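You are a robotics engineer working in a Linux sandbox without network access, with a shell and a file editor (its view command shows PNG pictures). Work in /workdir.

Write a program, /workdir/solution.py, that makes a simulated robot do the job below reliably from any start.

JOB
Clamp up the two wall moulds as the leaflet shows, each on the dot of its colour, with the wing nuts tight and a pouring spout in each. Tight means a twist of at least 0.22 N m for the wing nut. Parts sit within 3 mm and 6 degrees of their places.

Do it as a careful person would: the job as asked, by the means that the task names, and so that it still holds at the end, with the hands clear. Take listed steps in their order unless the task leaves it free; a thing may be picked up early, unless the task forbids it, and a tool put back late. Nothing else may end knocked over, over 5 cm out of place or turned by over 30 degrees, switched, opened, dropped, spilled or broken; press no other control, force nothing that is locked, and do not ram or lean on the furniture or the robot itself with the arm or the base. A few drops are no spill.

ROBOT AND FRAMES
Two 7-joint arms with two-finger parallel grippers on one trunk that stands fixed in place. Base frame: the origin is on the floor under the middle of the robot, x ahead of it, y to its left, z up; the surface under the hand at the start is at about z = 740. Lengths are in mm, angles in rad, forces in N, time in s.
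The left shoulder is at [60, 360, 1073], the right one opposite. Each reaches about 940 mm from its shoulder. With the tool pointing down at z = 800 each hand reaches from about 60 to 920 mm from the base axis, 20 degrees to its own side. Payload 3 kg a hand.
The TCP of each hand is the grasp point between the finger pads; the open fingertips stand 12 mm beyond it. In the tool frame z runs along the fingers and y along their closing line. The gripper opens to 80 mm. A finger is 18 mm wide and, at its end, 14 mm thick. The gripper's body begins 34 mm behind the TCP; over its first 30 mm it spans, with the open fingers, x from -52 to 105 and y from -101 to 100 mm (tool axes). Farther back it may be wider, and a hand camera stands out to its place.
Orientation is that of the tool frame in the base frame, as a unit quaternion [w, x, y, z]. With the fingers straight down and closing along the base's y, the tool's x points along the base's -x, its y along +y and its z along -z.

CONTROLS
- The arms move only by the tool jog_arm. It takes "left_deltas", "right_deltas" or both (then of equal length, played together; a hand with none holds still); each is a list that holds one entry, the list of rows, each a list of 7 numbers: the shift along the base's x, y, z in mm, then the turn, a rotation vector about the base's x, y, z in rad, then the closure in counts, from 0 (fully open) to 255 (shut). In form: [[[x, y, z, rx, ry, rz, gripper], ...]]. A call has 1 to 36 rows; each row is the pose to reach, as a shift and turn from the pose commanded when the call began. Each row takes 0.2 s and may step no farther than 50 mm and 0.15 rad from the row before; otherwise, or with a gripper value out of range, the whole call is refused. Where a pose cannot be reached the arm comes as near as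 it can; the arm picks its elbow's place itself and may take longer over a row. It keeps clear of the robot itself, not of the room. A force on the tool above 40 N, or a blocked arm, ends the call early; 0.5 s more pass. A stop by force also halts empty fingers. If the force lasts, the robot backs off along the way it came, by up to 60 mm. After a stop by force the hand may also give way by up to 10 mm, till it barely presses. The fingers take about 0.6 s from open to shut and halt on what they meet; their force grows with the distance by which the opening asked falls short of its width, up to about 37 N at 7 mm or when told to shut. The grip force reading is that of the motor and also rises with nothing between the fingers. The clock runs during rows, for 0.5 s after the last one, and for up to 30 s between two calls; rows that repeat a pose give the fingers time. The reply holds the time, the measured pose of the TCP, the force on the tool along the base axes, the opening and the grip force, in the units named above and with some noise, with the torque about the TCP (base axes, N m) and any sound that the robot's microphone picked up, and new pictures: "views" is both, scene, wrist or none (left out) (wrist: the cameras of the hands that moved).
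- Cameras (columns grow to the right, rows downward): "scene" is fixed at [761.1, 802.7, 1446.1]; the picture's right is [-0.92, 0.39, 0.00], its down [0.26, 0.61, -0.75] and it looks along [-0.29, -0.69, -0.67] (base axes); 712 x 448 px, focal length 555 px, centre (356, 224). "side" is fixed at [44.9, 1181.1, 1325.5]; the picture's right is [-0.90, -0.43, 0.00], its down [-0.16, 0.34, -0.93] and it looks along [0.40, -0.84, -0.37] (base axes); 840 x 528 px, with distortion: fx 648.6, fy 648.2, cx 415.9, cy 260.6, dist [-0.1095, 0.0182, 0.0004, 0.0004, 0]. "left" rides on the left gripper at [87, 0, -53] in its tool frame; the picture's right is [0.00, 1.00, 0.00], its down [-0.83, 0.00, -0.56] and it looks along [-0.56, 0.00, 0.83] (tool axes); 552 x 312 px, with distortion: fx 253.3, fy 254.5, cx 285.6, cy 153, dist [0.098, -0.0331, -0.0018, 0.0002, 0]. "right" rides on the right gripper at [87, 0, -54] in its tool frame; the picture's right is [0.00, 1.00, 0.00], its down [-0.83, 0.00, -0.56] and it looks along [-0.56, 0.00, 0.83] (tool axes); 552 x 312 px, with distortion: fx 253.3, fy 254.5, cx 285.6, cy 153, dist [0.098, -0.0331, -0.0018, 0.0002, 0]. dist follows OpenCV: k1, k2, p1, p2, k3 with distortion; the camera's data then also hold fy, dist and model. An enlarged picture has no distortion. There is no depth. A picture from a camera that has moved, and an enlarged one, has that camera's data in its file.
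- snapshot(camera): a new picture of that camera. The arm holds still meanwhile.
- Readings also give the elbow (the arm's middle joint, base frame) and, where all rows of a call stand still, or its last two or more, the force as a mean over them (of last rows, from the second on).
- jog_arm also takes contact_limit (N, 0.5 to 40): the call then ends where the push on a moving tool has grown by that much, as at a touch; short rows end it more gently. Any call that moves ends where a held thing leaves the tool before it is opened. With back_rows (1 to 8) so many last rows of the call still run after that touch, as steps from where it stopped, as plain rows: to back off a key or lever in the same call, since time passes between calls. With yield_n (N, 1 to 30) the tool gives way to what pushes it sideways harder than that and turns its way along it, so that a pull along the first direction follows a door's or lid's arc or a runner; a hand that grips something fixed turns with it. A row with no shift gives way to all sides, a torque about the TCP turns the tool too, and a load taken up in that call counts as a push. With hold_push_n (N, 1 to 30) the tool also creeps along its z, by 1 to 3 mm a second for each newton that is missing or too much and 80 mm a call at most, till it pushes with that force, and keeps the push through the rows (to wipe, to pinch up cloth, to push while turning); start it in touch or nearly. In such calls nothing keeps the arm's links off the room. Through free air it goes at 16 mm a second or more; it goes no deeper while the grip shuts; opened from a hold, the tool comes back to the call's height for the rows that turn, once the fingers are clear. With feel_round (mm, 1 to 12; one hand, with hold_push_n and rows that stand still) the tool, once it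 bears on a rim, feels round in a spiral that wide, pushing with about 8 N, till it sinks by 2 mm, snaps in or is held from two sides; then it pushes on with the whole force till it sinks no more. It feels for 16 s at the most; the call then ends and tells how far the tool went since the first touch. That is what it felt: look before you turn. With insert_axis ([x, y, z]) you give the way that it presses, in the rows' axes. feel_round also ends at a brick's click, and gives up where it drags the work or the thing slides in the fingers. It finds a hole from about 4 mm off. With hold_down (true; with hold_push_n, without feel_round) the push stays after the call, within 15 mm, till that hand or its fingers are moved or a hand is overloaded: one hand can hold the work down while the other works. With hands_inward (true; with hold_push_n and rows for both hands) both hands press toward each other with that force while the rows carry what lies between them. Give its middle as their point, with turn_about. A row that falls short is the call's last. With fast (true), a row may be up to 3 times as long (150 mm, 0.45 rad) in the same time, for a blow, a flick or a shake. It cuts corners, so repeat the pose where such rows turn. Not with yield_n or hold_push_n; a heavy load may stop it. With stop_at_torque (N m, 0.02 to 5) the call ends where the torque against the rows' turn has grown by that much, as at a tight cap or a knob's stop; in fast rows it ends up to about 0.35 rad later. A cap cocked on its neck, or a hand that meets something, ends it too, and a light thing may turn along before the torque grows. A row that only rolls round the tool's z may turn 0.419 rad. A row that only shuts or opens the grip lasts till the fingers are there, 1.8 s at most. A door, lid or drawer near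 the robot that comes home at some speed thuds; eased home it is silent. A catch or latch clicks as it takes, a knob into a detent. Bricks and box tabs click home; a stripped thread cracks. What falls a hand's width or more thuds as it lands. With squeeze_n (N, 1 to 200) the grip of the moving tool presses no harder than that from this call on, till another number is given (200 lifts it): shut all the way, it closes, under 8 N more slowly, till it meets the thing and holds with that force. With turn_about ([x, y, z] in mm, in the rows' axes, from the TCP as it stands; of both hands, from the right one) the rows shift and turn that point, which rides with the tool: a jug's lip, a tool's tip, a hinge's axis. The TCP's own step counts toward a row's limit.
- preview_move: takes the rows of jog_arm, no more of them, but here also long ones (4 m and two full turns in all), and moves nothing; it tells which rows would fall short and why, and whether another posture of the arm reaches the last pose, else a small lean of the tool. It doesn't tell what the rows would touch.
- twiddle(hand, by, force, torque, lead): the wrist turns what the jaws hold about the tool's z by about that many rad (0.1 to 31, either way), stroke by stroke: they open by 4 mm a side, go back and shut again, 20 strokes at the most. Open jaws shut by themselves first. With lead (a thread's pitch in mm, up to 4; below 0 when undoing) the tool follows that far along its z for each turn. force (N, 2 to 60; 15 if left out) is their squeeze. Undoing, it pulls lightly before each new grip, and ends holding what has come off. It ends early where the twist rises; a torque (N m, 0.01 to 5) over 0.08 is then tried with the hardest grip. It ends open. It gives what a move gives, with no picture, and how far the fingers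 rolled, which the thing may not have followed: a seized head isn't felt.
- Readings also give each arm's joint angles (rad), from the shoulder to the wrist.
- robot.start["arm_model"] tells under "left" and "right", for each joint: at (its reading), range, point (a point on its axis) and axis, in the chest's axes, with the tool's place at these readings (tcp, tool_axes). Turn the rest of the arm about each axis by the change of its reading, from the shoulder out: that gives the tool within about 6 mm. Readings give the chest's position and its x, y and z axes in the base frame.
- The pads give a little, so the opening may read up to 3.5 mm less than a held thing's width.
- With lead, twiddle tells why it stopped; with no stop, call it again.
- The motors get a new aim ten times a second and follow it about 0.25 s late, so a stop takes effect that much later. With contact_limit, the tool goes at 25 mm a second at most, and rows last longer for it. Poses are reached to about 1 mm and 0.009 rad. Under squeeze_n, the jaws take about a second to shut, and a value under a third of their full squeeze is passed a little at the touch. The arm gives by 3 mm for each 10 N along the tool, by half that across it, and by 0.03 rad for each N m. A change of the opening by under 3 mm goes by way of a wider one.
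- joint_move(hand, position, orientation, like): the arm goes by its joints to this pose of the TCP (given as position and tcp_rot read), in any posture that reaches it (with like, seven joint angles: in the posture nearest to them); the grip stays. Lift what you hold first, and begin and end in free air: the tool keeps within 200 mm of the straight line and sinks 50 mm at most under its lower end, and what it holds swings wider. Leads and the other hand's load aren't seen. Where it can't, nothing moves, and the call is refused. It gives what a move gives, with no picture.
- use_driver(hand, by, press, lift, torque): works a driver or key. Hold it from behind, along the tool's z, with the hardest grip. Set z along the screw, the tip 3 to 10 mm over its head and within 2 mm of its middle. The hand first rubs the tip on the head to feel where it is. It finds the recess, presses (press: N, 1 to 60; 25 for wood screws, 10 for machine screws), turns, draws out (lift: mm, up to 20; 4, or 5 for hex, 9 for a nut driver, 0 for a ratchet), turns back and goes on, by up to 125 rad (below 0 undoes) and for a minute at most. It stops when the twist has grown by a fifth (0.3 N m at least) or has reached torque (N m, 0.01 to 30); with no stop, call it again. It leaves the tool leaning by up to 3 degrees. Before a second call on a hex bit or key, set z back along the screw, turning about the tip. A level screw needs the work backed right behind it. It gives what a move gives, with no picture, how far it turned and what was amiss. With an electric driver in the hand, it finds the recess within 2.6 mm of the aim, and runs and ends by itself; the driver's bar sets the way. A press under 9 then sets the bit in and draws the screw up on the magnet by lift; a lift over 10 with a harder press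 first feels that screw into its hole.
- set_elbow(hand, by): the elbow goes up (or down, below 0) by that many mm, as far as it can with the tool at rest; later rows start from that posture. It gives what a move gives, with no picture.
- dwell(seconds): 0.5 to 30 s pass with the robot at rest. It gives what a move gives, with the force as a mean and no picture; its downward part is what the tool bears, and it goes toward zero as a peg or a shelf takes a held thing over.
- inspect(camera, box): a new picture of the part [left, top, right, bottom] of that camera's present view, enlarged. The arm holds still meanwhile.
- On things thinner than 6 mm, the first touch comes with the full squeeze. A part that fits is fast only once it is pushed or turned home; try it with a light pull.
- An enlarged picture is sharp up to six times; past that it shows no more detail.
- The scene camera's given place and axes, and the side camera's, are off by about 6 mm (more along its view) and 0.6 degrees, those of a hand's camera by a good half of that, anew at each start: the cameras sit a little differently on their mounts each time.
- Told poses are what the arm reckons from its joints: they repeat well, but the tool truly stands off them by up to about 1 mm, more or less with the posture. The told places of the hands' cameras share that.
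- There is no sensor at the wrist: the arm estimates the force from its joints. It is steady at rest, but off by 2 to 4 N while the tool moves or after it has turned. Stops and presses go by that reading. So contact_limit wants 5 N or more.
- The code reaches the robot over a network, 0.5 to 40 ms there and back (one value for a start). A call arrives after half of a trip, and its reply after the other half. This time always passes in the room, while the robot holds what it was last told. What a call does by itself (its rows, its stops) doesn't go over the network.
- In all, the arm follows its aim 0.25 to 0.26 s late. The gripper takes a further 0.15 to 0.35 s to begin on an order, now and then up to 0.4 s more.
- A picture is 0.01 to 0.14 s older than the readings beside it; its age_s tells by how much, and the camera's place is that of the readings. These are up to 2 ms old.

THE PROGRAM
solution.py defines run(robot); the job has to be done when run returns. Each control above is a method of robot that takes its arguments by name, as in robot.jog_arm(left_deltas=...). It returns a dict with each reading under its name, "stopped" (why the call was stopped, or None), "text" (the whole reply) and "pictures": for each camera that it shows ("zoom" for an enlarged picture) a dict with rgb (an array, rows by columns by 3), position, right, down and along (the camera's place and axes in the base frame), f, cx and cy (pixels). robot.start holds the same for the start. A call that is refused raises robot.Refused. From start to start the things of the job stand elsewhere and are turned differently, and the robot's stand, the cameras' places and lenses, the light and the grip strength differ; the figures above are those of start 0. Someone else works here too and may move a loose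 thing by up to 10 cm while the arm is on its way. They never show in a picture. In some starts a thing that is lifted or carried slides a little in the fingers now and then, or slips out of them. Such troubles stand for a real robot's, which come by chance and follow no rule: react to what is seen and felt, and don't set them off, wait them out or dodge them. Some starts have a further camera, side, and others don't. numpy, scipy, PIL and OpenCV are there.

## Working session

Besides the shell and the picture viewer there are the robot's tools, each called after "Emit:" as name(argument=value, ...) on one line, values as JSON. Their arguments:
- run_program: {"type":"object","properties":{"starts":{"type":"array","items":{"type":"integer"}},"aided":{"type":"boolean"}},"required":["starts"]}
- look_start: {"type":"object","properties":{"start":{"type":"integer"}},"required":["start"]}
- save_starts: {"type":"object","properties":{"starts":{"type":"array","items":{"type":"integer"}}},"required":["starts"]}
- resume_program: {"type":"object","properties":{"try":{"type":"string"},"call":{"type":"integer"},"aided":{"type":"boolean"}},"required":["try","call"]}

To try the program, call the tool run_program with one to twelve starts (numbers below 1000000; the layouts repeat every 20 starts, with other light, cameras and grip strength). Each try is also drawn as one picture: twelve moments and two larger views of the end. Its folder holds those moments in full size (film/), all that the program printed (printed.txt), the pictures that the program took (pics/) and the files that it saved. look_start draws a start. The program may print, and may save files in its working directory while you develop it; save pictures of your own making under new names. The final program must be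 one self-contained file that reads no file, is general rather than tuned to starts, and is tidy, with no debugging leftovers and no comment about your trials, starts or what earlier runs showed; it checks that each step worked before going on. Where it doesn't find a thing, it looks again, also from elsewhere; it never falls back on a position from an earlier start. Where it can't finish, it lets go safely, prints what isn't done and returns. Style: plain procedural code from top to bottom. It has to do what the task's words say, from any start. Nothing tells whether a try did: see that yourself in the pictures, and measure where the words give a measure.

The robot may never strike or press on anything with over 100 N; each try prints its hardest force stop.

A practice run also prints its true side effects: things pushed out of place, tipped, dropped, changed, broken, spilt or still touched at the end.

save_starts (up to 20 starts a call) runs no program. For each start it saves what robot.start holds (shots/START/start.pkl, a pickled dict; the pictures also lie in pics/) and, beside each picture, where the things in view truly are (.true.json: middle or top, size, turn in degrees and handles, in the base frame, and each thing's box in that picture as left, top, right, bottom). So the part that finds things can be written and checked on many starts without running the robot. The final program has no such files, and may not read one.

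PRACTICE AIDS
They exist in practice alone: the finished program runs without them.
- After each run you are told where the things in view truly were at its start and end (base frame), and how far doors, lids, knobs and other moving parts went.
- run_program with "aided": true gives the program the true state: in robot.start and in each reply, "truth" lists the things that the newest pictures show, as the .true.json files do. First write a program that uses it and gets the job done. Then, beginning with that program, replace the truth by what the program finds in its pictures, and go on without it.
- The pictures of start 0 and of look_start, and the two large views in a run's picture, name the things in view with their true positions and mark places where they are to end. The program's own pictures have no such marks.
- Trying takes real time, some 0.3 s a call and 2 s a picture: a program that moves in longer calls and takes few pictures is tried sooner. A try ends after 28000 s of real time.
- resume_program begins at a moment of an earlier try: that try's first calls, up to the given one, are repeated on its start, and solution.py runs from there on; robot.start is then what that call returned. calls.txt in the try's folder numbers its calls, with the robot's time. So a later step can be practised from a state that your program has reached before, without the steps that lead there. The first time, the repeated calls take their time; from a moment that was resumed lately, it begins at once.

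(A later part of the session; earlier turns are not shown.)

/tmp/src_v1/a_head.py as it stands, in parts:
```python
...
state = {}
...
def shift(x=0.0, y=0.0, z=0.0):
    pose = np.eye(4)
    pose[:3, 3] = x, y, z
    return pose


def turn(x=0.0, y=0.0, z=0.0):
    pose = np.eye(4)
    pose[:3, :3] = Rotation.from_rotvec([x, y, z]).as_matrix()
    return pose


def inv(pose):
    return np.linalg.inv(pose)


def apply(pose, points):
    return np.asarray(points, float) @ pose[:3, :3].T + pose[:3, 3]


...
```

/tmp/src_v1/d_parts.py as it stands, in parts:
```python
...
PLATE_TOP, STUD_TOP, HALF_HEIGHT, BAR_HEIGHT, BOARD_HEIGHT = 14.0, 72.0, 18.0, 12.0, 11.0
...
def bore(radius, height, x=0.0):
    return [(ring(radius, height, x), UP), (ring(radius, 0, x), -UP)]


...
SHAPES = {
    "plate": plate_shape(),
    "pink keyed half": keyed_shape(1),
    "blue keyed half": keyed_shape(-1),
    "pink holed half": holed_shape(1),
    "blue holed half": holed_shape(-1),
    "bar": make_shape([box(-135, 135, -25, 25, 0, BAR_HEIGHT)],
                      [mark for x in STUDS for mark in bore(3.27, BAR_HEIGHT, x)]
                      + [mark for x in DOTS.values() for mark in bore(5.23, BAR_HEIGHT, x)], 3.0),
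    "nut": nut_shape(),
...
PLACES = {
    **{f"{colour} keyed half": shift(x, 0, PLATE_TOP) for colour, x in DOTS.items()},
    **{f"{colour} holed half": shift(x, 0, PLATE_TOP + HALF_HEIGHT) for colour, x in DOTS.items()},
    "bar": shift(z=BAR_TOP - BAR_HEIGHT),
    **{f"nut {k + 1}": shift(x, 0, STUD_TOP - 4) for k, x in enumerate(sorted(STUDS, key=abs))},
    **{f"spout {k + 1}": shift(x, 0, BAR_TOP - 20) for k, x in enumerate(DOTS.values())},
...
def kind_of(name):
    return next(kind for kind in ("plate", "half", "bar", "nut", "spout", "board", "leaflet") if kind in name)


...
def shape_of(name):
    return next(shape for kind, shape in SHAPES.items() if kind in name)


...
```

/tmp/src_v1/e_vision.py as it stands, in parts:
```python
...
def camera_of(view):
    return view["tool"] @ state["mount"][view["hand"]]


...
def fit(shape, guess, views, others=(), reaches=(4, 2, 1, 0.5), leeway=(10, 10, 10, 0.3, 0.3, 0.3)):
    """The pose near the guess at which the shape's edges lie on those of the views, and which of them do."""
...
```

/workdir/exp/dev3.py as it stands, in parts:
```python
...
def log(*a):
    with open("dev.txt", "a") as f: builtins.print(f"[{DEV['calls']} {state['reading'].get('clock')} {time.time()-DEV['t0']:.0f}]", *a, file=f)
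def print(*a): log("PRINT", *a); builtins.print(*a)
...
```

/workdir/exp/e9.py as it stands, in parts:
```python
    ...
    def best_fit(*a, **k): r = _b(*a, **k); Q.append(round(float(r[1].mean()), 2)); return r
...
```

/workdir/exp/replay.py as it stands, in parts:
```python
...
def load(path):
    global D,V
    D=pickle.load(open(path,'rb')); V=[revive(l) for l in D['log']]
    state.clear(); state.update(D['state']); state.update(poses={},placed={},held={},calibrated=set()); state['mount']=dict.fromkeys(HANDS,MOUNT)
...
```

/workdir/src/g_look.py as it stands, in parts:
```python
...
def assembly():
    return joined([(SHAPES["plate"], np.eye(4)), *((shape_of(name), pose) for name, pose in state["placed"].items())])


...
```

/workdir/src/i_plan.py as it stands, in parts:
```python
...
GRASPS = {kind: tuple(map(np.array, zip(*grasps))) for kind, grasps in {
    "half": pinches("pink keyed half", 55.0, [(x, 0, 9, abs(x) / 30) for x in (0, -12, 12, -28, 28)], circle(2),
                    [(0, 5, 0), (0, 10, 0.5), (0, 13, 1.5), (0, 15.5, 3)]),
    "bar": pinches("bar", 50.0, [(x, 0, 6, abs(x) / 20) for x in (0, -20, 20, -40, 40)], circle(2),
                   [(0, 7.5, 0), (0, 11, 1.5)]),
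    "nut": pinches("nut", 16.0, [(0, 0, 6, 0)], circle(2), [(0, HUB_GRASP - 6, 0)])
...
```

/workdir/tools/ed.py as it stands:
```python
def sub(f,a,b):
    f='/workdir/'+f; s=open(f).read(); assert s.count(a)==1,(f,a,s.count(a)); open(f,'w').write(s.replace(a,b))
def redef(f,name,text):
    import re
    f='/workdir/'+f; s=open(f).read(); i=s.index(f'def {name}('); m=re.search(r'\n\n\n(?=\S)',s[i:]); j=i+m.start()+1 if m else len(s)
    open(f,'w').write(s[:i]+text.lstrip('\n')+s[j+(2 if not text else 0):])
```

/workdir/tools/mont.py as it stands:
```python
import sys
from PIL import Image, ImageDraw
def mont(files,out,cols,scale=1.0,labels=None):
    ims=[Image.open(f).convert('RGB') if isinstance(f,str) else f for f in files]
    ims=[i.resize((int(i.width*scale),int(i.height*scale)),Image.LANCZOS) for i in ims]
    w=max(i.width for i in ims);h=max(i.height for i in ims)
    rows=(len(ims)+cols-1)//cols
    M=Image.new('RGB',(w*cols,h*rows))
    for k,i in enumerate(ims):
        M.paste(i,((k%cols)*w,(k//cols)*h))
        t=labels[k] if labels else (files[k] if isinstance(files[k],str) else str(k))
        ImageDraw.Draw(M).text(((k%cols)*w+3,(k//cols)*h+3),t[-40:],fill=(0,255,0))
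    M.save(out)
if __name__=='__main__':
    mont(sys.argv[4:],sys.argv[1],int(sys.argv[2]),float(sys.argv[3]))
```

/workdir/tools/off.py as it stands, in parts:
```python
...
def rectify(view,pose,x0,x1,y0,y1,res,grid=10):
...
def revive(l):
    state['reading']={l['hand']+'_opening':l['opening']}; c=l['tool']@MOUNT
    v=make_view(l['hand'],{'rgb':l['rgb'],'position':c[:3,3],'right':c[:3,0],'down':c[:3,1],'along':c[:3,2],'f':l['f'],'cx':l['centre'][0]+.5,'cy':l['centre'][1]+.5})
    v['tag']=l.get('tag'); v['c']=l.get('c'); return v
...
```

View /workdir/view/a.png

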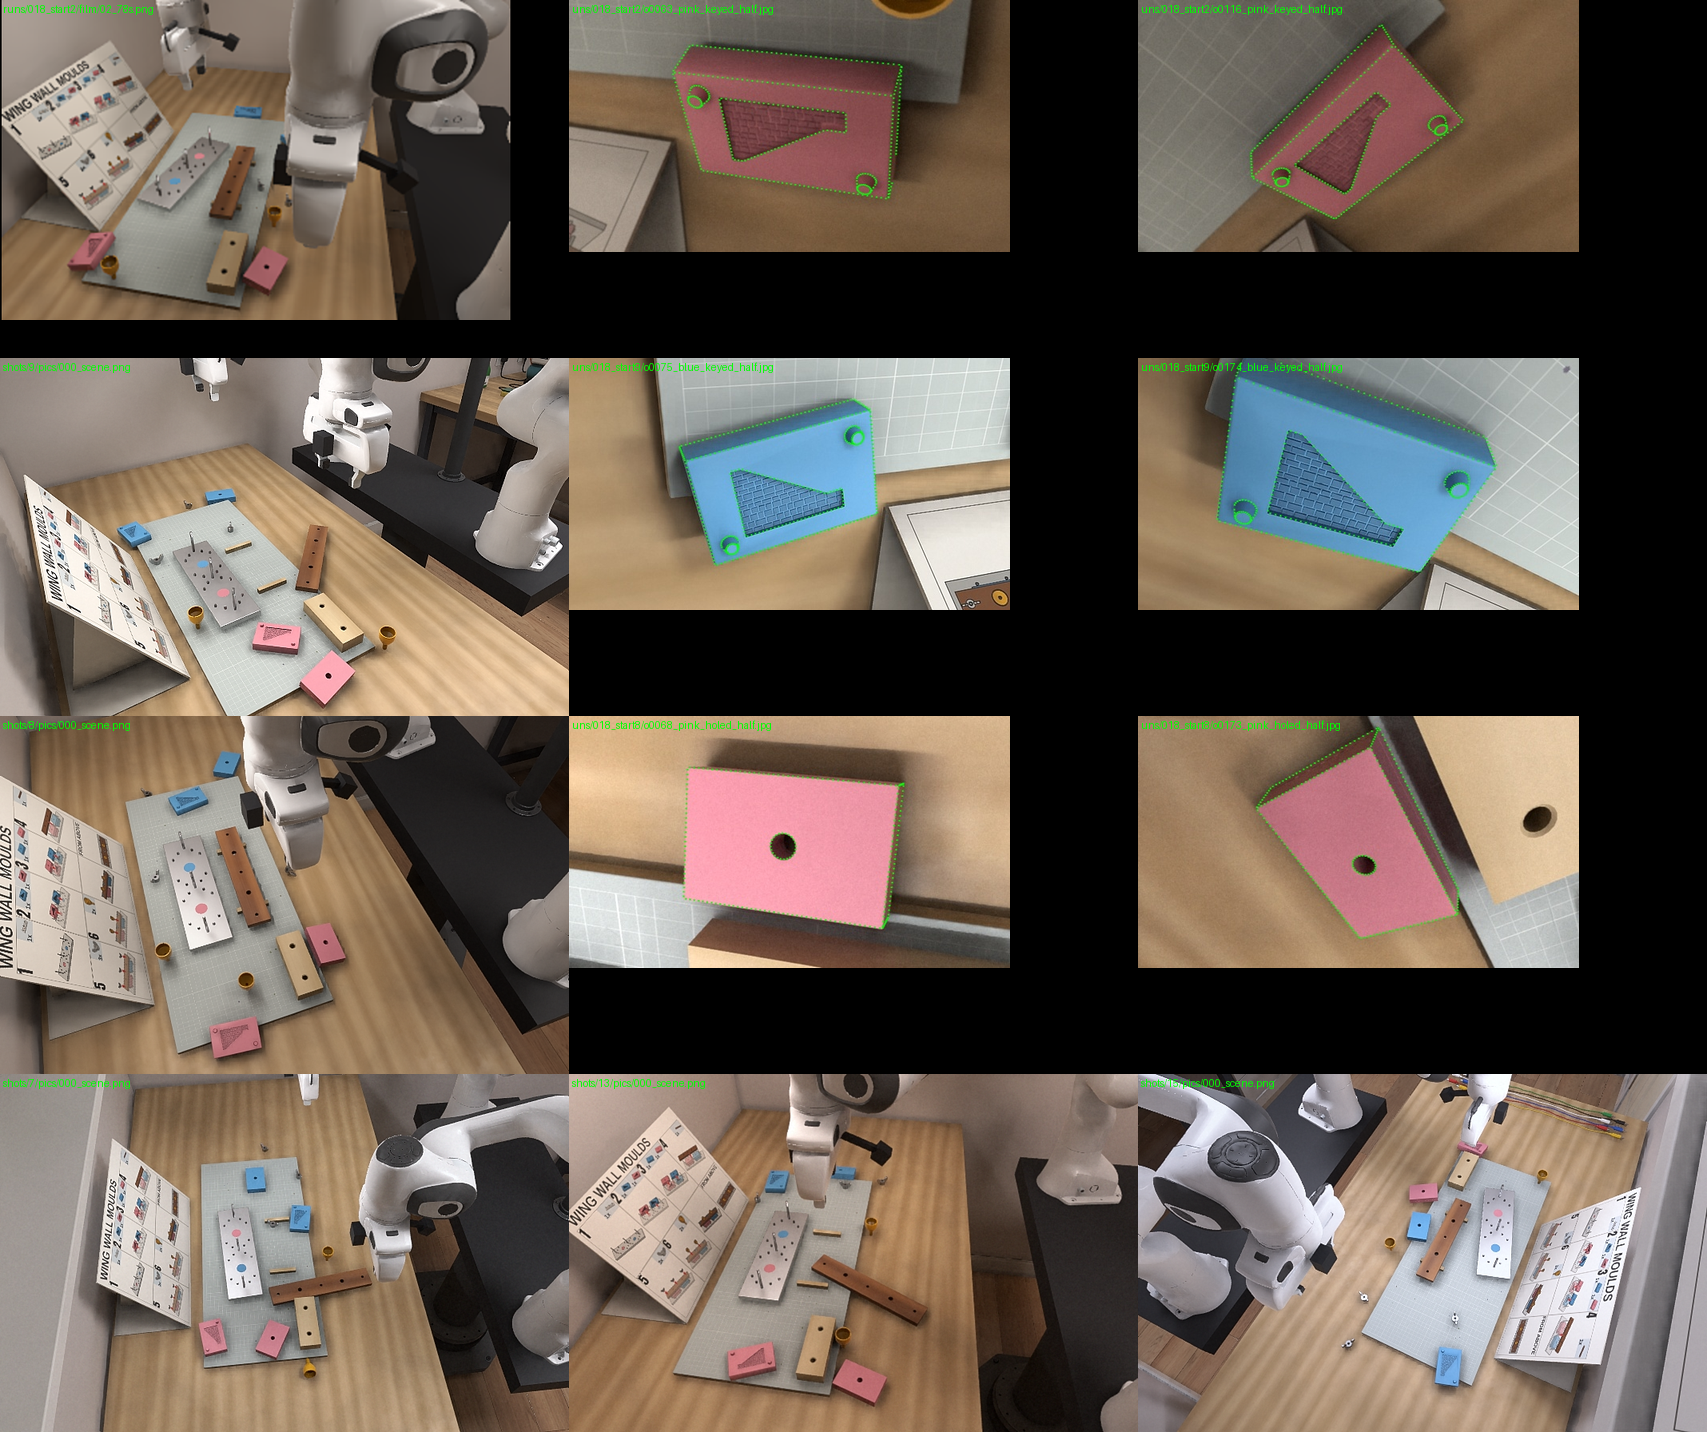

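```bash
cd /workdir && cat > tools/why.sh <<'E'
# why.sh RUN PATTERN BEFORE AFTER
grep -v "reply: \(left\|right\) hand out of reach\|force on the tool changed\|accept survey\|twist \[" $1/dev.txt | grep -B$3 -A$4 "PRINT.*$2" | cut -c1-170
E
bash tools/why.sh runs/018_start3 "\(held thing\|badly\)" 7 7; echo ======; bash tools/why.sh runs/018_start8 "does not go" 24 14
```

```text
[753 1035.1 1390] accept last_look nut 2 [519.2  80.6 740.1] yaw 134.8 tilt 0.8 q 0.84/215 ERR [-1.   0.6  0.1] -0.2 0.8
[755 1037.4 1392] accept last_look nut 2 [519.2  80.4 739.9] yaw 135.0 tilt 0.2 q 0.91/210 ERR [-0.8  0.4 -0.1] 0.0 0.2
[757 1041.2 1394] feel False left [-0.09 -0.6  -0.5 ] F [-0.5  1.6  1. ]
[760 1045.1 1398] seat nut 2 change [ 0.64 -0.5   0.99] [-0.1  0.2  0.4] q [0.4, 0.82] open 15.1
[760 1045.1 1399] > put_in left
[765 1052.0 1407] accept sight_plate plate [781.   84.4 749.9] yaw -92.1 tilt 0.4 q 0.46/1399 ERR [-0.9 -0.9 -1.1] -0.1 0.4
[767 1055.2 1409]    reply: heard: thud | stopped in row 6 (left hand): the held thing left the tool; the commanded pose is now the measur
[767 1055.2 1409] PRINT Setback: the left hand was stopped on its way (stopped in row 6 (left hand): the held thing left the tool; the commanded pose is now the measured 
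[767 1055.2 1409] > recover 1
[768 1056.7 1410] > survey 0
[790 1085.0 1435] accept find_plate plate [781.   85.2 750.3] yaw -92.0 tilt 0.6 q 0.37/4726 ERR [-1.3 -0.  -0.7] -0.0 0.6
[794 1091.9 1441] accept find_small_parts nut 2 [786.4 312.7 750.7] yaw 147.0 tilt 0.1 q 0.72/448 ERR [-0.6 -0.3 -0.3] 0.0 0.1
[794 1091.9 1442] > fetch nut 2
[794 1091.9 1446] > pick left nut 2 47
[797 1101.6 1452] accept last_look nut 2 [786.6 312.4 750.2] yaw 146.9 tilt 1.3 q 0.83/189 ERR [-0.4 -0.4 -0.8] -0.1 1.3
[799 1103.7 1454] accept last_look nut 2 [784.2 313.9 749.5] yaw 144.9 tilt 3.8 q 0.70/37 ERR [-2.1  0.9 -1.5] -2.1 3.8
[801 1107.5 1456] feel False left [ 0.3  -0.12  0.31] F [-2.   1.  -0.6]
[804 1111.2 1461] seat nut 2 change [ 0.12 -0.16 -0.67] [-0.2 -1.5 -2.2] q [0.71, 0.71] open 15.0
[804 1111.2 1461] > set_down left
[806 1114.8 1465] seat nut 2 change [-1.33  0.03  1.12] [-0.1  1.5  0.1] q [0.84, 0.84] open 15.0
[806 1114.8 1465] PRINT Setback: the nut 2 sits badly in the fingers
[806 1114.8 1465] > recover 2
[807 1117.1 1467] > put_away left
[810 1127.5 1476] feel False left [-0.2 -0.7  0.3] F [0.8 0.2 0.1]
[811 1131.2 1480] feel True left [ 0.4 -0.6 58.7] F [-1.1  1.3  0.1]
[813 1134.9 1482] > survey -60
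[837 1164.6 1509] accept find_plate plate [782.4  86.5 748.5] yaw -91.9 tilt 1.0 q 0.40/2395 ERR [-0.2  1.2 -2.5] 0.1 1.0
[837 1164.6 1509] REJECT survey nut 2 [659.1  99.8 750.5] yaw -175.8 tilt 16.9 q 0.23/507 ERR [ 2.   0.1 -0.9] -3.8 16.9
======
[353 635.9 665] accept last_look bar [589.7  -4.1 763.4] yaw 90.2 tilt 0.3 q 0.91/180 ERR [-0.3  0.9  0.4] 0.2 0.3
[355 639.8 668] feel False left [ 0.21  0.29 -0.2 ] F [ 1.6 -0.4 -0.6]
[358 644.1 674] seat bar change [-0.59 -0.04 -0.31] [ 0.1  0.2 -0.1] q [0.76, 0.77] open 49.7
[358 644.1 674] > put_in right
[364 649.3 681] accept sight_plate plate [696.9  -3.8 751.1] yaw -89.8 tilt 0.5 q 0.43/2116 ERR [1.5 1.2 0.1] 0.2 0.5
[367 652.6 686] seat bar change [-0.11 -0.34 -0.13] [-1.5 -0.1 -0. ] q [0.79, 0.8] open 49.7
[369 654.6 689] seat bar change [0.   0.02 0.02] [0.1 0.  0. ] q [0.8, 0.8] open 49.7
[371 658.8 694] feel True left [ 0.03  0.52 28.3 ] F [-0.3  0.6 -0.1]
[374 661.2 698] seat bar change [-0.03 -0.04 -0.02] [-0.2 -0.   0. ] q [0.79, 0.79] open 49.7
[376 663.4 702] seat bar change [0.03 0.04 0.02] [0.1 0.  0. ] q [0.8, 0.8] open 49.7
[378 667.4 706] feel True left [ 0.03 -0.08 28.3 ] F [ 0.  -0.1 -0.3]
[381 669.9 710] seat bar change [-0.02 -0.02 -0.03] [-0.1  0.1  0. ] q [0.77, 0.77] open 49.7
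[383 672.1 713] seat bar change [0.   0.06 0.04] [0.3 0.  0. ] q [0.79, 0.79] open 49.7
[385 676.2 720] feel True left [ 0.38 -0.36 28.3 ] F [ 0.9 -0.4  1.3]
[388 678.8 725] seat bar change [-0.02 -0.08 -0.04] [-0.4  0.2  0. ] q [0.76, 0.78] open 49.7
[390 680.8 729] seat bar change [0.   0.02 0.01] [ 0.  0. -0.] q [0.76, 0.76] open 49.7
[392 685.1 734] feel True left [ 0.35 -0.14 28.33] F [-0.4 -0.5  0.3]
[395 687.7 740] seat bar change [ 0.04 -0.04 -0.01] [-0.2  0.1 -0. ] q [0.75, 0.75] open 49.7
[397 690.0 744] seat bar change [-0.05  0.02 -0.01] [ 0.2 -0.   0. ] q [0.76, 0.76] open 49.7
[399 694.3 749] feel True left [ 0.46  0.37 28.34] F [-0.5  1.2  2. ]
[402 696.8 755] seat bar change [ 0.01 -0.03 -0.01] [-0.2  0.   0. ] q [0.79, 0.79] open 49.7
[404 699.1 759] seat bar change [0.   0.05 0.01] [ 0.2  0.  -0. ] q [0.76, 0.76] open 49.7
[406 706.3 770] feel True left [ 0.05 -0.03 14.26] F [-0.7 -2.  -1. ]
[407 708.1 772] feel True left [-0.25 -0.23 13.06] F [ 0.   0.3 -1.1]
[408 709.8 775] PRINT Setback: the bar does not go into its place
[408 709.8 775] > recover 1
[409 711.4 777] > put_in right
[414 716.2 785] accept sight_plate plate [695.6  -3.9 751.6] yaw -89.5 tilt 0.4 q 0.43/2033 ERR [0.6 0.9 0.6] 0.5 0.4
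[417 719.6 790] seat bar change [ 0.06 -0.03 -0.06] [-0.1 -0.4  0. ] q [0.79, 0.79] open 49.7
[419 721.7 793] seat bar change [-0.02  0.05  0.04] [0.2 0.  0. ] q [0.78, 0.78] open 49.7
[421 726.0 798] feel True left [-0.  -0.2 27.8] F [-1.1 -0.2  0.5]
[425 729.3 803] seat bar change [-0.06 -0.05 -0.05] [-0.2  0.7  0. ] q [0.78, 0.79] open 49.7
[427 731.6 808] seat bar change [0.85 0.03 0.04] [0.1 0.  0. ] q [0.72, 0.72] open 49.7
[429 735.8 814] feel True left [ 0.43 -0.79 28.2 ] F [0.1 0.7 1.6]
[433 739.1 819] seat bar change [-0.92 -0.03 -0.05] [-0.1  0.4  0. ] q [0.78, 0.78] open 49.7
[435 741.2 823] seat bar change [-0.03  0.06  0.03] [ 0.2  0.  -0. ] q [0.78, 0.79] open 49.7
[437 745.2 828] feel True left [-0.12 -0.63 28.06] F [-1.   0.8  1.2]
[441 748.5 833] seat bar change [ 0.01 -0.05 -0.04] [-0.2  0.3  0. ] q [0.75, 0.75] open 49.7
[443 750.7 836] seat bar change [-0.05  0.05  0.04] [0.3 0.  0. ] q [0.8, 0.8] open 49.7
```

```bash
cd /workdir && bash tools/why.sh runs/018_start8 "badly" 5 2;echo ======; bash tools/why.sh runs/018_start9 "\(held thing\|badly\|plate is no\)" 7 6
```

```text
[954 1399.9 1794] accept last_look nut 2 [423.5  50.3 749.6] yaw 179.3 tilt 90.9 q 0.70/200 ERR [0.5 0.3 1.4] -0.7 0.9
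[956 1403.7 1797] feel False left [-0.14  0.18 -0.01] F [ 0.6 -1.9  1.9]
[959 1408.2 1801] seat nut 2 change [ 1.14 -0.01 -0.55] [0.8 0.  0.5] q [0.73, 0.67] open 33.5
[959 1408.2 1801] > set_down left
[963 1417.2 1810] seat nut 2 change [-0.68  0.26  0.48] [ 2.9 -0.5  4.7] q [0.74, 0.79] open 33.5
[963 1417.2 1810] PRINT Setback: the nut 2 sits badly in the fingers
[963 1417.2 1810] > recover 1
[964 1419.5 1812] > set_aside left
--
[1369 1889.4 2485] accept last_look nut 3 [ 748.5 -349.2  741.6] yaw 131.7 tilt 0.4 q 0.68/240 ERR [ 1.6 -0.3  1.6] -0.3 0.4
[1371 1893.1 2488] feel False left [0.79 0.24 0.2 ] F [ 0.6  0.6 -0.2]
[1374 1897.0 2492] seat nut 3 change [5.84 0.99 0.32] [  1.8 -15.7   1.3] q [1.0, 0.86] open 2.9
[1374 1897.0 2492] > set_down right
[1377 1907.0 2503] seat nut 3 change [-7.35 -0.06  0.36] [-0.8 16.2  0.5] q [0.44, 0.64] open 2.9
[1377 1907.0 2503] PRINT Setback: the nut 3 sits badly in the fingers
[1377 1907.0 2503] > recover 1
[1378 1909.1 2505] > set_aside right
======
[486 879.5 915] > pick right blue keyed half 390
[490 897.1 925] accept last_look blue keyed half [ 834.  -179.2  749.8] yaw 100.0 tilt 0.1 q 0.90/333 ERR [-0.   1.8 -0.7] 0.0 0.1
[492 899.3 928] accept last_look blue keyed half [ 833.7 -178.9  750.1] yaw 100.0 tilt 0.4 q 0.88/329 ERR [-0.2  2.1 -0.4] 0.0 0.4
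[494 903.2 930] feel False left [-0.06  0.08 -0.2 ] F [0.4 0.1 0. ]
[497 907.6 936] seat blue keyed half change [0.26 0.29 0.67] [ 0.6 -0.5  0.1] q [0.81, 0.81] open 54.5
[497 907.6 936] > set_down right
[500 913.3 943] seat blue keyed half change [-0.6  -0.03  0.45] [-0.1  4.3 -0.2] q [0.71, 0.78] open 54.5
[500 913.3 943] PRINT Setback: the blue keyed half sits badly in the fingers
[500 913.3 943] > recover 7
[501 915.6 945] > set_aside right
[501 915.6 946] > set_down right
[503 920.0 953] seat blue keyed half change [-0.06 -0.06  0.03] [-0.2  0.2 -0. ] q [0.76, 0.77] open 54.5
[505 923.4 957] seat blue keyed half change [ 0.14  0.09 -0.01] [ 0.3 -0.6  0. ] q [0.73, 0.76] open 54.5
[507 928.6 962] feel True left [-0.17  0.17  3.4 ] F [-1.2 -1.3  0.5]
--
[1845 2564.3 3652] accept last_look spout 2 [825.1 210.7 752. ] yaw -0.0 tilt 0.1 q 0.95/224 ERR [-1.   0.7  1. ] -45.0 0.1
[1847 2566.4 3655] accept last_look spout 2 [825.3 210.2 751.9] yaw -0.0 tilt 0.2 q 0.96/226 ERR [-0.8  0.2  0.9] -45.0 0.2
[1849 2570.3 3659] feel False left [ 0.45  0.28 -0.  ] F [ 1.1  0.5 -0.4]
[1852 2574.2 3666] seat spout 2 change [-0.4   0.02 -0.51] [-0.1 -0.  -0. ] q [0.98, 0.98] open 29.0
[1852 2574.2 3666] > put_in left
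[1858 2587.2 3685] REJECT sight_plate plate [745.5 110.4 751.8] yaw -89.6 tilt 1.0 q 0.35/3287 ERR [0.2 1.5 0.8] -0.6 1.0
[1866 2605.9 3715] accept find_plate plate [744.7 110.6 751.6] yaw -89.3 tilt 0.5 q 0.40/4600 ERR [-1.1  1.8  0.6] -0.3 0.5
[1866 2605.9 3715] PRINT Setback: the plate is no longer where it was
[1866 2605.9 3715] > recover 1
[1867 2608.7 3718] > put_in left
[1873 2625.3 3739] REJECT sight_plate plate [745.5 110.2 752.2] yaw -89.6 tilt 0.7 q 0.33/3295 ERR [-0.   1.3  1.2] -0.6 0.7
[1875 2633.0 3748]    reply: heard: thud | stopped in row 7 (left hand): the held thing left the tool; the commanded pose is now the measur
[1875 2633.0 3748] PRINT Setback: the left hand was stopped on its way (stopped in row 7 (left hand): the held thing left the tool; the commanded pose is now the measured
[1875 2633.0 3748] > recover 2
[1876 2634.5 3749] > survey -60
[1897 2659.9 3776] accept find_plate plate [744.5 111.  752.5] yaw -89.6 tilt 0.2 q 0.37/4141 ERR [-1.6  2.   1.5] -0.6 0.2
[1901 2666.5 3783] accept find_small_parts spout 2 [498.9 302.8 743.6] yaw 102.7 tilt 70.6 q 0.90/267 ERR [ 0.   0.5 -0.8] -47.3 0.6
[1901 2666.5 3784] > fetch spout 2
[1901 2666.5 3786] > pick left spout 2 116
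```

```bash
cd /workdir && cat > tools/ins.py <<'E'
import sys,re
for d in sys.argv[1:]:
    out=[];on=False
    for l in open(d+'/dev.txt'):
        if '> put_in' in l: on=True; cur=['?']; out.append(cur)
        elif '] > ' in l: on=False
        elif on and '] seat' in l: cur[0]=''.join(w[0] for w in l.split('seat ')[1].split(' change')[0].split())+':'
        elif on and '] feel' in l: cur.append('%.1f'%(float(re.findall(r'left \[(.*?)\]',l)[0].split()[2])-6))
    print(d[5:],' '.join(c[0]+','.join(c[1:]) for c in out))
E
python tools/ins.py runs/016_start* runs/018_start[389]; python tools/mont.py view/a.png 2 1.3 runs/018_start8/o0364_plate.jpg runs/018_start8/o0414_plate.jpg runs/018_start8/o0369_seat.jpg $(grep "sight_plate" runs/018_start8/dev.txt | sed -n 7,9p | sed 's/^\[\([0-9]*\).*/\1/' | xargs printf "runs/018_start8/o%04d_plate.jpg ")
```

```text
016_start0 pkh:3.4,-0.5 bkh:-0.7
016_start11 pkh:-1.0 bkh:0.1 phh:-0.2
016_start6 pkh:-0.8 bkh:3.4,-0.4 phh:0.2 bhh:0.1 b:21.4,22.1,9.3,0.9 n1:0.7 n2:3.3,-0.5 n3:5.1,1.1 s1:-0.1 s2:0.9
016_start9 
018_start3 pkh:-0.5 bkh:0.2 phh:0.4 bhh:-0.1 b:-0.2 n1:0.2 ? n2:0.7 n3:-0.2 s1:0.4 s2:1.2
018_start8 pkh:-0.8 bkh:-0.2 phh:-0.2 bhh:0.3 b:22.3,22.3,22.3,22.3,22.3,8.3,7.1 b:21.8,22.2,22.1,21.6,22.2,8.2,0.9 n1:1.3 n2:0.7 n3:0.8 s1:0.0 s2:0.8
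018_start9 pkh:-1.1 bkh:-0.9 phh:-0.3 bhh:0.1 b:0.7 n1:0.2 n2:3.8,0.6 n3:2.7,0.0 s1:-0.1 ? ? s2:0.4
```

View /workdir/view/a.png

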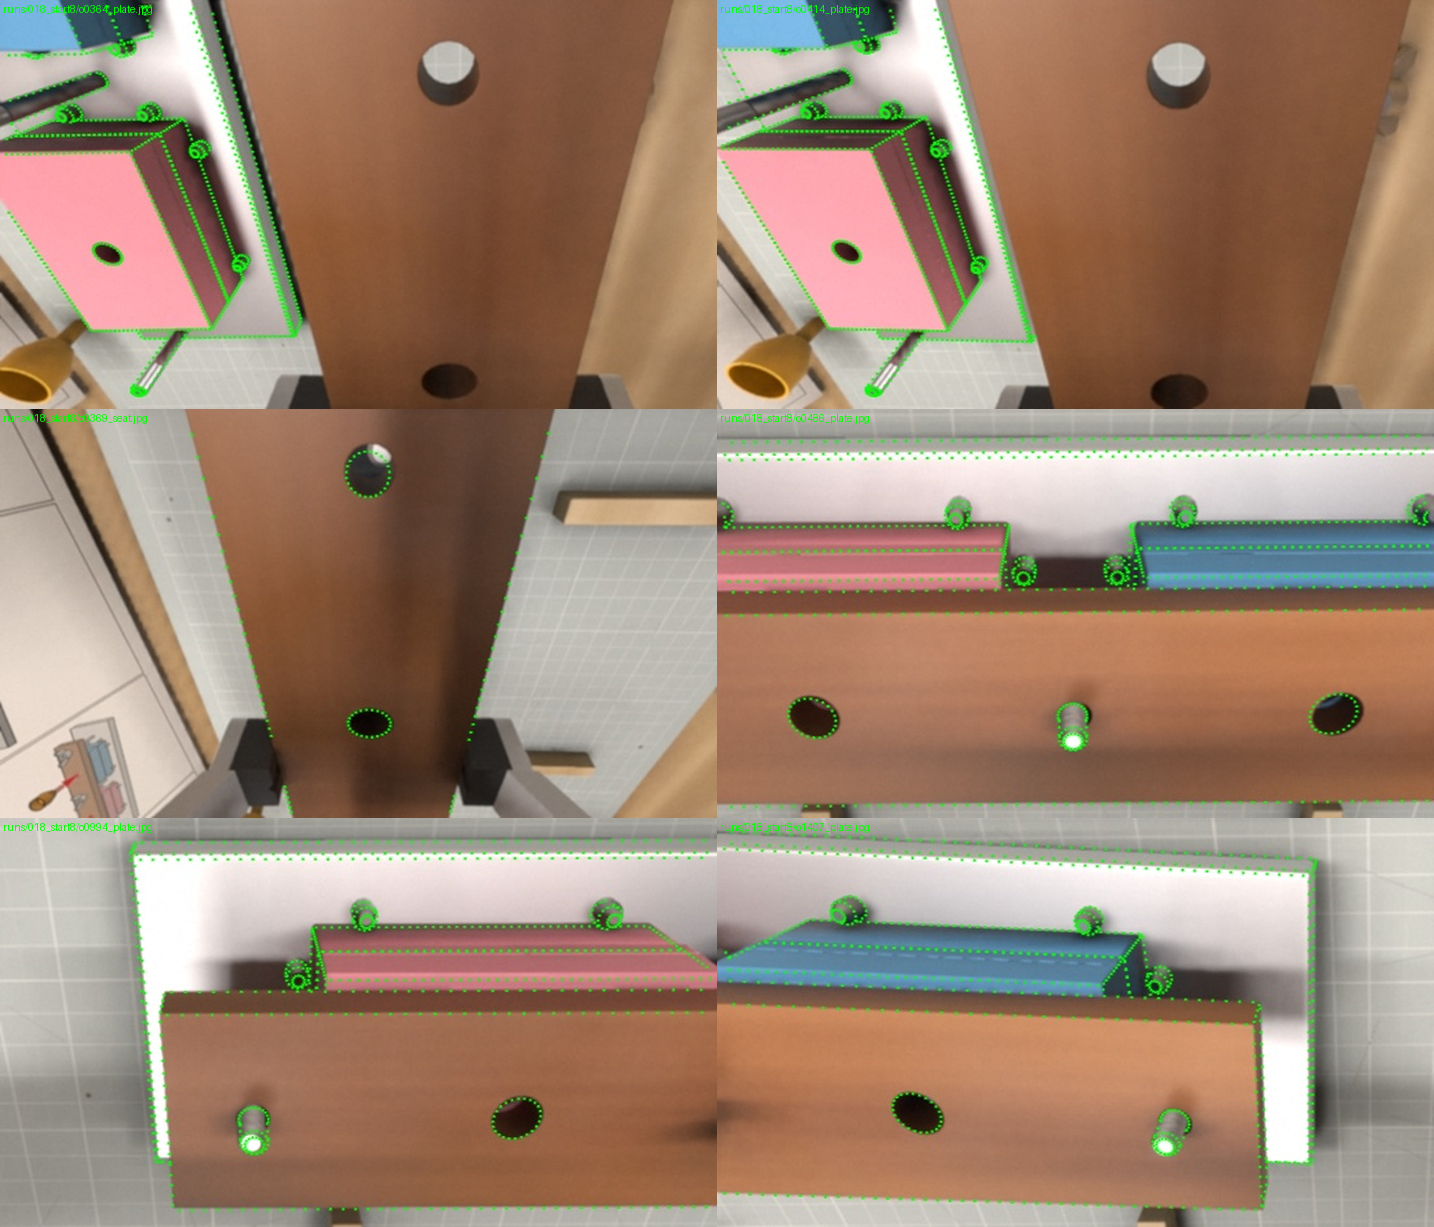

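```bash
cd /workdir && cat > exp/m7.py <<'E'
exec(open('/workdir/tools/off.py').read())
ims=[]
for run,c in (('018_start8',369),('016_start6',228)):
    D=pickle.load(open(f'runs/{run}/log.pkl','rb')); state.clear(); state.update(D['state'])
    l=[l for l in D['log'] if l['call']==c][0]; v=revive(l)
    best=max((best_fit(SHAPES['bar'],[[v['tool']@inv(g)]],[v],spread=3) for g in GRASPS['bar'][0][GRASPS['bar'][2]<.1]),key=merit)
    print(best[1].mean(), inv(v['tool'])@best[0])
    P=best[0]; cam=apply(inv(P),camera_of(v)[:3,3]); s=np.sign(cam[0]); print(cam)
    for x in (0,58*s):
        ims.append(rectify(v,P@shift(x,0,12),-9,9,-30,30,16,grid=3))
mont(ims,'view/a.png',4,1)
E
python exp/m7.py
```

```text
0.584070796460177 [[-1.     0.003  0.    -1.272]
 [ 0.003  0.998  0.065  0.327]
 [-0.     0.065 -0.998 12.734]
 [ 0.     0.     0.     1.   ]]
[-88.984  -4.274  65.355]
0.8245614035087719 [[ 1.    -0.002  0.005 -1.08 ]
 [ 0.002  1.     0.031 -0.225]
 [-0.005 -0.031  0.999  1.477]
 [ 0.     0.     0.     1.   ]]
[ 93.844   1.085 -58.61 ]
```

View /workdir/view/a.png

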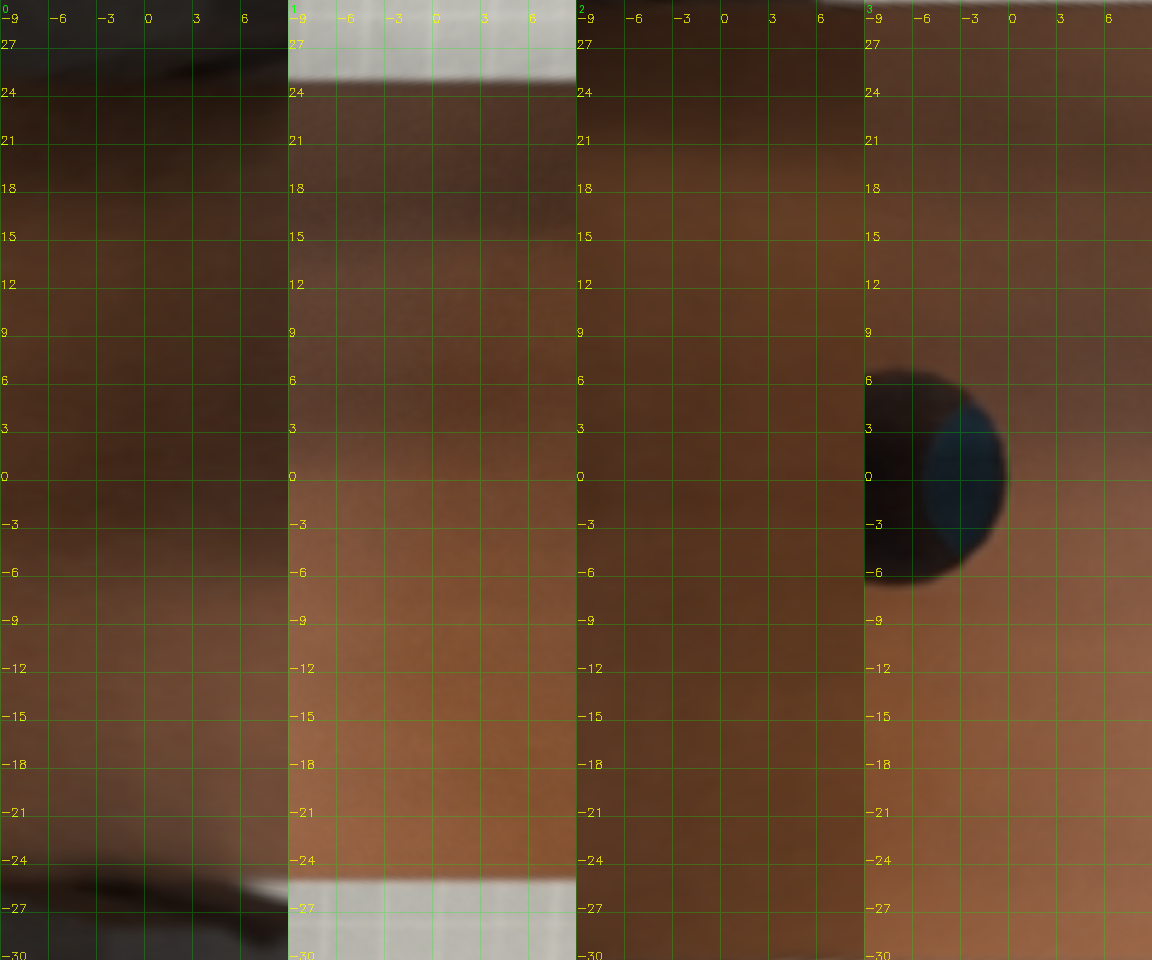

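```bash
cd /workdir && grep "pick.*bar" runs/01[68]_start*/dev.txt; cat > exp/m7.py <<'E'
exec(open('/workdir/tools/off.py').read())
import re
ims=[]
for run,c in (('018_start8',369),('016_start6',228)):
    D=pickle.load(open(f'runs/{run}/log.pkl','rb')); state.clear(); state.update(D['state'])
    n=int(re.findall(r'pick \w+ bar (\d+)',open(f'runs/{run}/dev.txt').read())[0])
    l=[l for l in D['log'] if l['call']==c][0]; v=revive(l)
    best=best_fit(SHAPES['bar'],[[v['tool']@inv(GRASPS['bar'][0][n])]],[v],spread=3)
    print(best[1].mean(), inv(v['tool'])@best[0])
    P=best[0]; cam=apply(inv(P),camera_of(v)[:3,3]); s=np.sign(cam[0]); print(cam)
    for x in (0,58*s):
        ims.append(rectify(v,P@shift(x,0,12),-9,9,-30,30,16,grid=3))
mont(ims,'view/a.png',4,1)
E
python exp/m7.py
```

```text
runs/016_start6/dev.txt:[209 356.9 510] > pick right bar 16
runs/018_start3/dev.txt:[262 436.5 462] > pick left bar 150
runs/018_start8/dev.txt:[348 627.0 658] > pick right bar 96
runs/018_start9/dev.txt:[598 1088.8 1174] > pick left bar 30
0.8 [[ -1.      0.003   0.001 -40.527]
 [  0.003   1.     -0.022   0.486]
 [ -0.001  -0.022  -1.     12.725]
 [  0.      0.      0.      1.   ]]
[-128.15     1.361   65.649]
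0.7631578947368421 [[ 1.     0.002 -0.006 -1.047]
 [ 0.002 -1.    -0.007  0.115]
 [-0.006  0.007 -1.    13.527]
 [ 0.     0.     0.     1.   ]]
[93.931  0.596 70.591]
```

View /workdir/view/a.png

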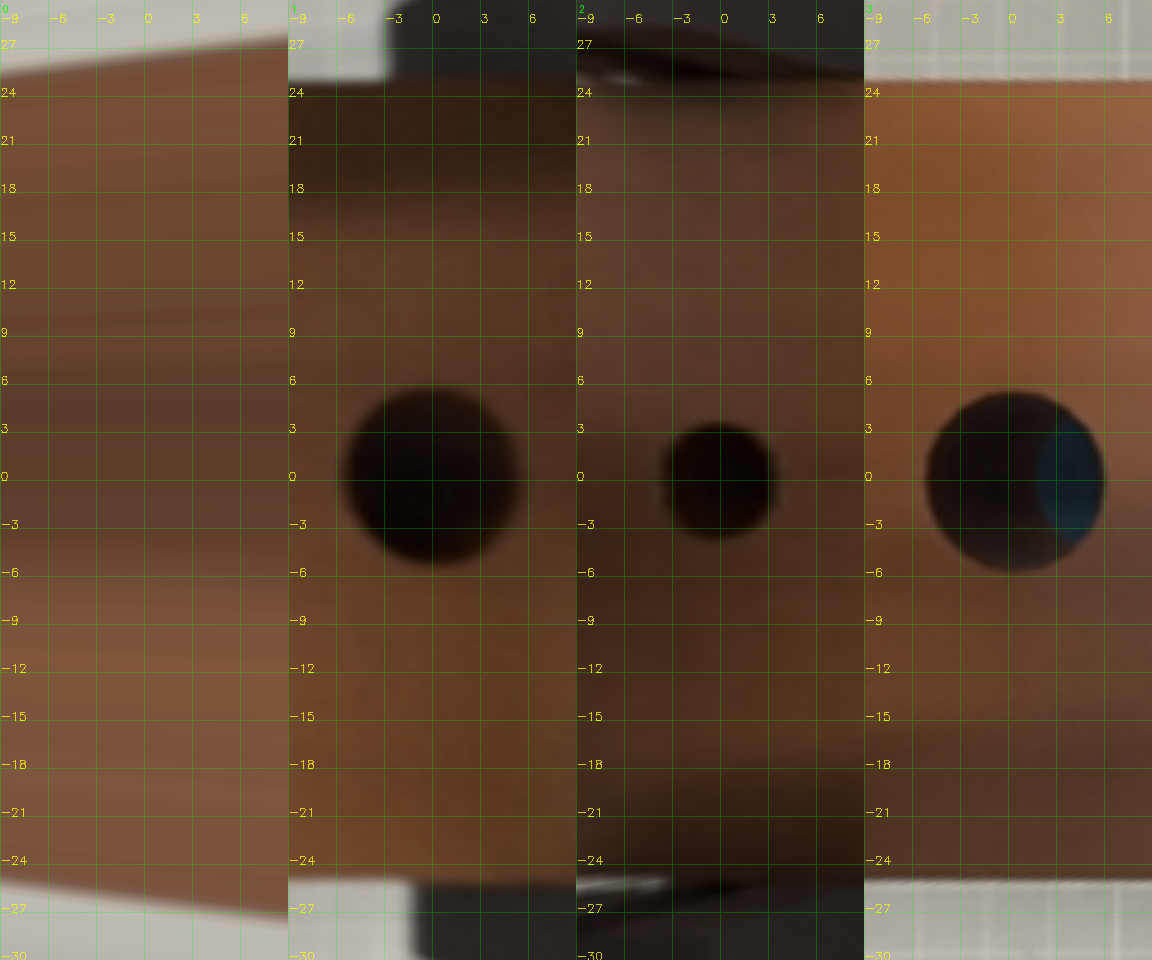

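```bash
cd /workdir && python - <<'E'
exec(open('tools/ed.py').read())
sub('src/d_parts.py','bore(3.27, BAR_HEIGHT, x)','bore(3.6, BAR_HEIGHT, x)')
sub('src/d_parts.py','bore(5.23, BAR_HEIGHT, x)','bore(5.6, BAR_HEIGHT, x)')
E
cat > exp/m8.py <<'E'
exec(open('/workdir/tools/off.py').read())
import re
for run in sys.argv[1:]:
    D=pickle.load(open(f'runs/{run}/log.pkl','rb')); state.clear(); state.update(D['state']); final=dict(state['placed'])
    L=open(f'runs/{run}/dev.txt').read().split('\n'); print(run)
    for i,l in enumerate(L):
        if 'sight_plate' not in l: continue
        c=int(l[1:].split()[0]); name,n=re.findall(r'> pick \w+ (.*) (\d+)','\n'.join(L[:i]))[-1]
        p=np.array(re.findall(r'plate \[(.*?)\]',l)[0].split(),float); yaw=float(l.split('yaw ')[1].split()[0])
        state['placed']={k:final[k] for k in itertools.takewhile(name.__ne__,PLACES)}
        V=[revive(x) for x in D['log'] if x['call']<=c and x['tag']=='sight_plate'][-2:]
        for v in V: v['near']+=[(shape_of(name),v['tool']@inv(GRASPS[kind_of(name)][0][int(n)]))]
        P,h=fit(assembly(),shift(*p)@turn(z=np.radians(yaw)),V,(),(3,2,1,.6))
        others=[(shape_of(k),P@g) for k,g in state['placed'].items()]
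        Q,h2=fit(SHAPES['plate'],P,V,others,(1.5,1,.6,.5))
        tips=np.array([[x,0,72] for x in ((-116,116) if name=='bar' else (PLACES[name][0,3],))])
        parts=[]
        for j,(k,g) in enumerate(state['placed'].items()):
            R,h3=fit(shape_of(k),P@g,V,others[:j]+others[j+1:]+[(SHAPES['plate'],P)],(1.5,1,.6),leeway=(1,1,.3,.003,.003,.02)); 
            parts.append(f"{''.join(w[0] for w in k.split())} {h3.mean():.2f}/{len(h3)}")
        print(f'{name[:10]:10} q {h.mean():.2f} plate q {h2.mean():.2f}/{len(h2)}', (apply(Q,tips)-apply(P,tips)).round(1).tolist(), apply(Q,tips)[:,0].mean().round(1), *parts)
E
python exp/m8.py 018_start8 018_start9 016_start6
```

```text
018_start8
pink keyed q 0.51 plate q 0.51/1298 [[-0.0, 0.0, 0.0]] 695.3
blue keyed q 0.35 plate q 0.37/1107 [[-0.0, -0.0, 0.0]] 694.8 pkh 0.46/122
pink holed q 0.54 plate q 0.55/766 [[-0.7, -0.3, 0.4]] 695.2 pkh 0.81/617 bkh 0.85/41
blue holed q 0.50 plate q 0.44/786 [[-0.5, -0.1, 0.3]] 694.9 pkh 0.71/17 bkh 0.74/658 phh 0.72/54
bar        q 0.43 plate q 0.37/972 [[-0.5, -0.3, 0.0], [0.7, -0.2, -2.7]] 696.4 pkh 0.38/182 bkh 0.49/98 phh 0.74/460 bhh 0.67/241
bar        q 0.42 plate q 0.42/851 [[-0.5, 0.2, -0.2], [-0.2, 0.2, 0.5]] 695.5 pkh 0.40/154 bkh 0.42/128 phh 0.86/379 bhh 0.72/262
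nut 1      q 0.39 plate q 0.49/759 [[0.2, -0.0, 0.4]] 695.0 pkh 0.50/107 bkh 0.73/85 phh 0.48/165 bhh 0.45/155 b 0.95/450
nut 2      q 0.52 plate q 0.56/642 [[-0.9, 0.2, -1.0]] 697.5 pkh 0.43/130 bkh 0.00/1 phh 0.50/212 bhh 0.00/1 b 0.97/362 n1 0.60/35
nut 3      q 0.50 plate q 0.43/654 [[-0.0, 0.3, 0.3]] 698.8 pkh 0.00/1 bkh 0.79/121 phh 0.00/1 bhh 0.57/211 b 0.94/329 n1 0.00/1 n2 0.00/1
spout 1    q 0.35 plate q 0.42/981 [[-0.1, -0.1, -0.7]] 710.6 pkh 0.72/130 bkh 0.66/124 phh 0.55/216 bhh 0.44/198 b 0.98/447 n1 0.61/449 n2 0.68/468 n3 0.00/1
spout 2    q 0.39 plate q 0.30/668 [[-2.2, 0.9, 0.2]] 702.9 pkh 0.46/89 bkh 0.35/214 phh 0.26/106 bhh 0.49/208 b 0.74/473 n1 0.67/443 n2 0.00/1 n3 0.49/493 s1 0.29/230
018_start9
pink keyed q 0.56 plate q 0.56/957 [[0.0, -0.0, -0.0]] 744.6
blue keyed q 0.59 plate q 0.60/1290 [[0.0, 0.1, -0.0]] 744.7 pkh 0.80/51
pink holed q 0.47 plate q 0.51/859 [[-0.0, -0.3, 0.2]] 744.6 pkh 0.83/501 bkh 0.00/1
blue holed q 0.57 plate q 0.49/787 [[-0.0, -0.0, 0.2]] 744.8 pkh 0.90/30 bkh 0.83/468 phh 0.25/56
bar        q 0.59 plate q 0.46/234 [[-0.4, -0.0, -1.6], [-1.1, -0.0, 0.4]] 744.0 pkh 0.00/1 bkh 0.61/54 phh 0.94/93 bhh 0.96/283
nut 1      q 0.55 plate q 0.51/770 [[-0.9, -0.1, 1.1]] 743.8 pkh 0.42/157 bkh 0.54/178 phh 0.62/158 bhh 0.90/164 b 0.97/453
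nut 2      q 0.48 plate q 0.41/712 [[-0.2, 0.0, -1.0]] 743.4 pkh 0.55/105 bkh 0.00/1 phh 0.64/154 bhh 0.00/1 b 0.93/325 n1 0.00/1
nut 3      q 0.50 plate q 0.47/652 [[-0.1, -0.8, -0.0]] 743.3 pkh 0.00/1 bkh 0.86/174 phh 0.00/1 bhh 0.80/201 b 0.78/378 n1 0.00/1 n2 0.00/1
spout 1    q 0.39 plate q 0.40/651 [[-0.6, -0.3, 0.8]] 744.7 pkh 0.65/173 bkh 0.00/1 phh 0.60/181 bhh 0.00/1 b 0.95/341 n1 0.18/426 n2 0.65/481 n3 0.00/1
spout 2    q 0.28 plate q 0.38/973 [[1.2, -0.3, -0.0]] 747.4 pkh 0.76/121 bkh 0.62/204 phh 0.35/195 bhh 0.25/216 b 0.98/405 n1 0.38/439 n2 0.00/1 n3 0.76/467 s1 0.88/58
spout 2    q 0.34 plate q 0.37/1009 [[-0.4, -0.5, 0.0]] 746.3 pkh 0.71/130 bkh 0.64/174 phh 0.47/197 bhh 0.45/218 b 0.98/403 n1 0.61/442 n2 0.00/1 n3 0.21/467 s1 0.82/65
spout 2    q 0.48 plate q 0.35/822 [[0.0, -0.3, 0.4]] 746.0 pkh 0.64/53 bkh 0.68/210 phh 0.70/69 bhh 0.74/217 b 1.00/372 n1 0.40/468 n2 0.00/1 n3 0.64/467 s1 0.00/1
016_start6
pink keyed q 0.61 plate q 0.61/1014 [[0.0, 0.0, 0.0]] 745.1
blue keyed q 0.56 plate q 0.56/1009 [[0.0, 0.0, -0.0]] 745.4 pkh 0.81/63
pink holed q 0.56 plate q 0.56/841 [[-0.1, -0.2, 0.1]] 744.9 pkh 0.71/502 bkh 0.89/62
blue holed q 0.43 plate q 0.39/859 [[-0.5, -0.1, 0.4]] 745.4 pkh 0.75/40 bkh 0.66/707 phh 0.73/64
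bar        q 0.47 plate q 0.42/1080 [[0.3, -0.3, 0.2], [0.8, -0.2, -0.9]] 746.8 pkh 0.44/197 bkh 0.35/117 phh 0.80/483 bhh 0.75/303
nut 1      q 0.60 plate q 0.48/774 [[-0.9, 0.2, 0.0]] 744.7 pkh 0.84/104 bkh 0.00/1 phh 0.90/142 bhh 0.96/154 b 0.96/456
nut 2      q 0.44 plate q 0.40/684 [[-1.1, 0.5, 0.2]] 745.5 pkh 0.36/210 bkh 0.00/1 phh 0.70/209 bhh 0.00/1 b 0.93/381 n1 0.00/1
nut 3      q 0.47 plate q 0.48/710 [[-0.2, -0.4, 0.5]] 746.1 pkh 0.00/1 bkh 0.73/143 phh 0.00/1 bhh 0.53/120 b 0.90/328 n1 0.00/1 n2 0.00/1
spout 1    q 0.37 plate q 0.34/861 [[0.8, 0.5, -0.9]] 753.8 pkh 0.67/61 bkh 0.72/64 phh 0.90/195 bhh 0.40/126 b 0.91/362 n1 0.21/515 n2 0.31/475 n3 0.00/1
spout 2    q 0.37 plate q 0.38/1039 [[0.4, -0.1, 0.3]] 752.4 pkh 0.51/177 bkh 0.53/175 phh 0.24/215 bhh 0.45/216 b 0.76/458 n1 0.37/506 n2 0.87/15 n3 0.36/476 s1 0.91/103
```

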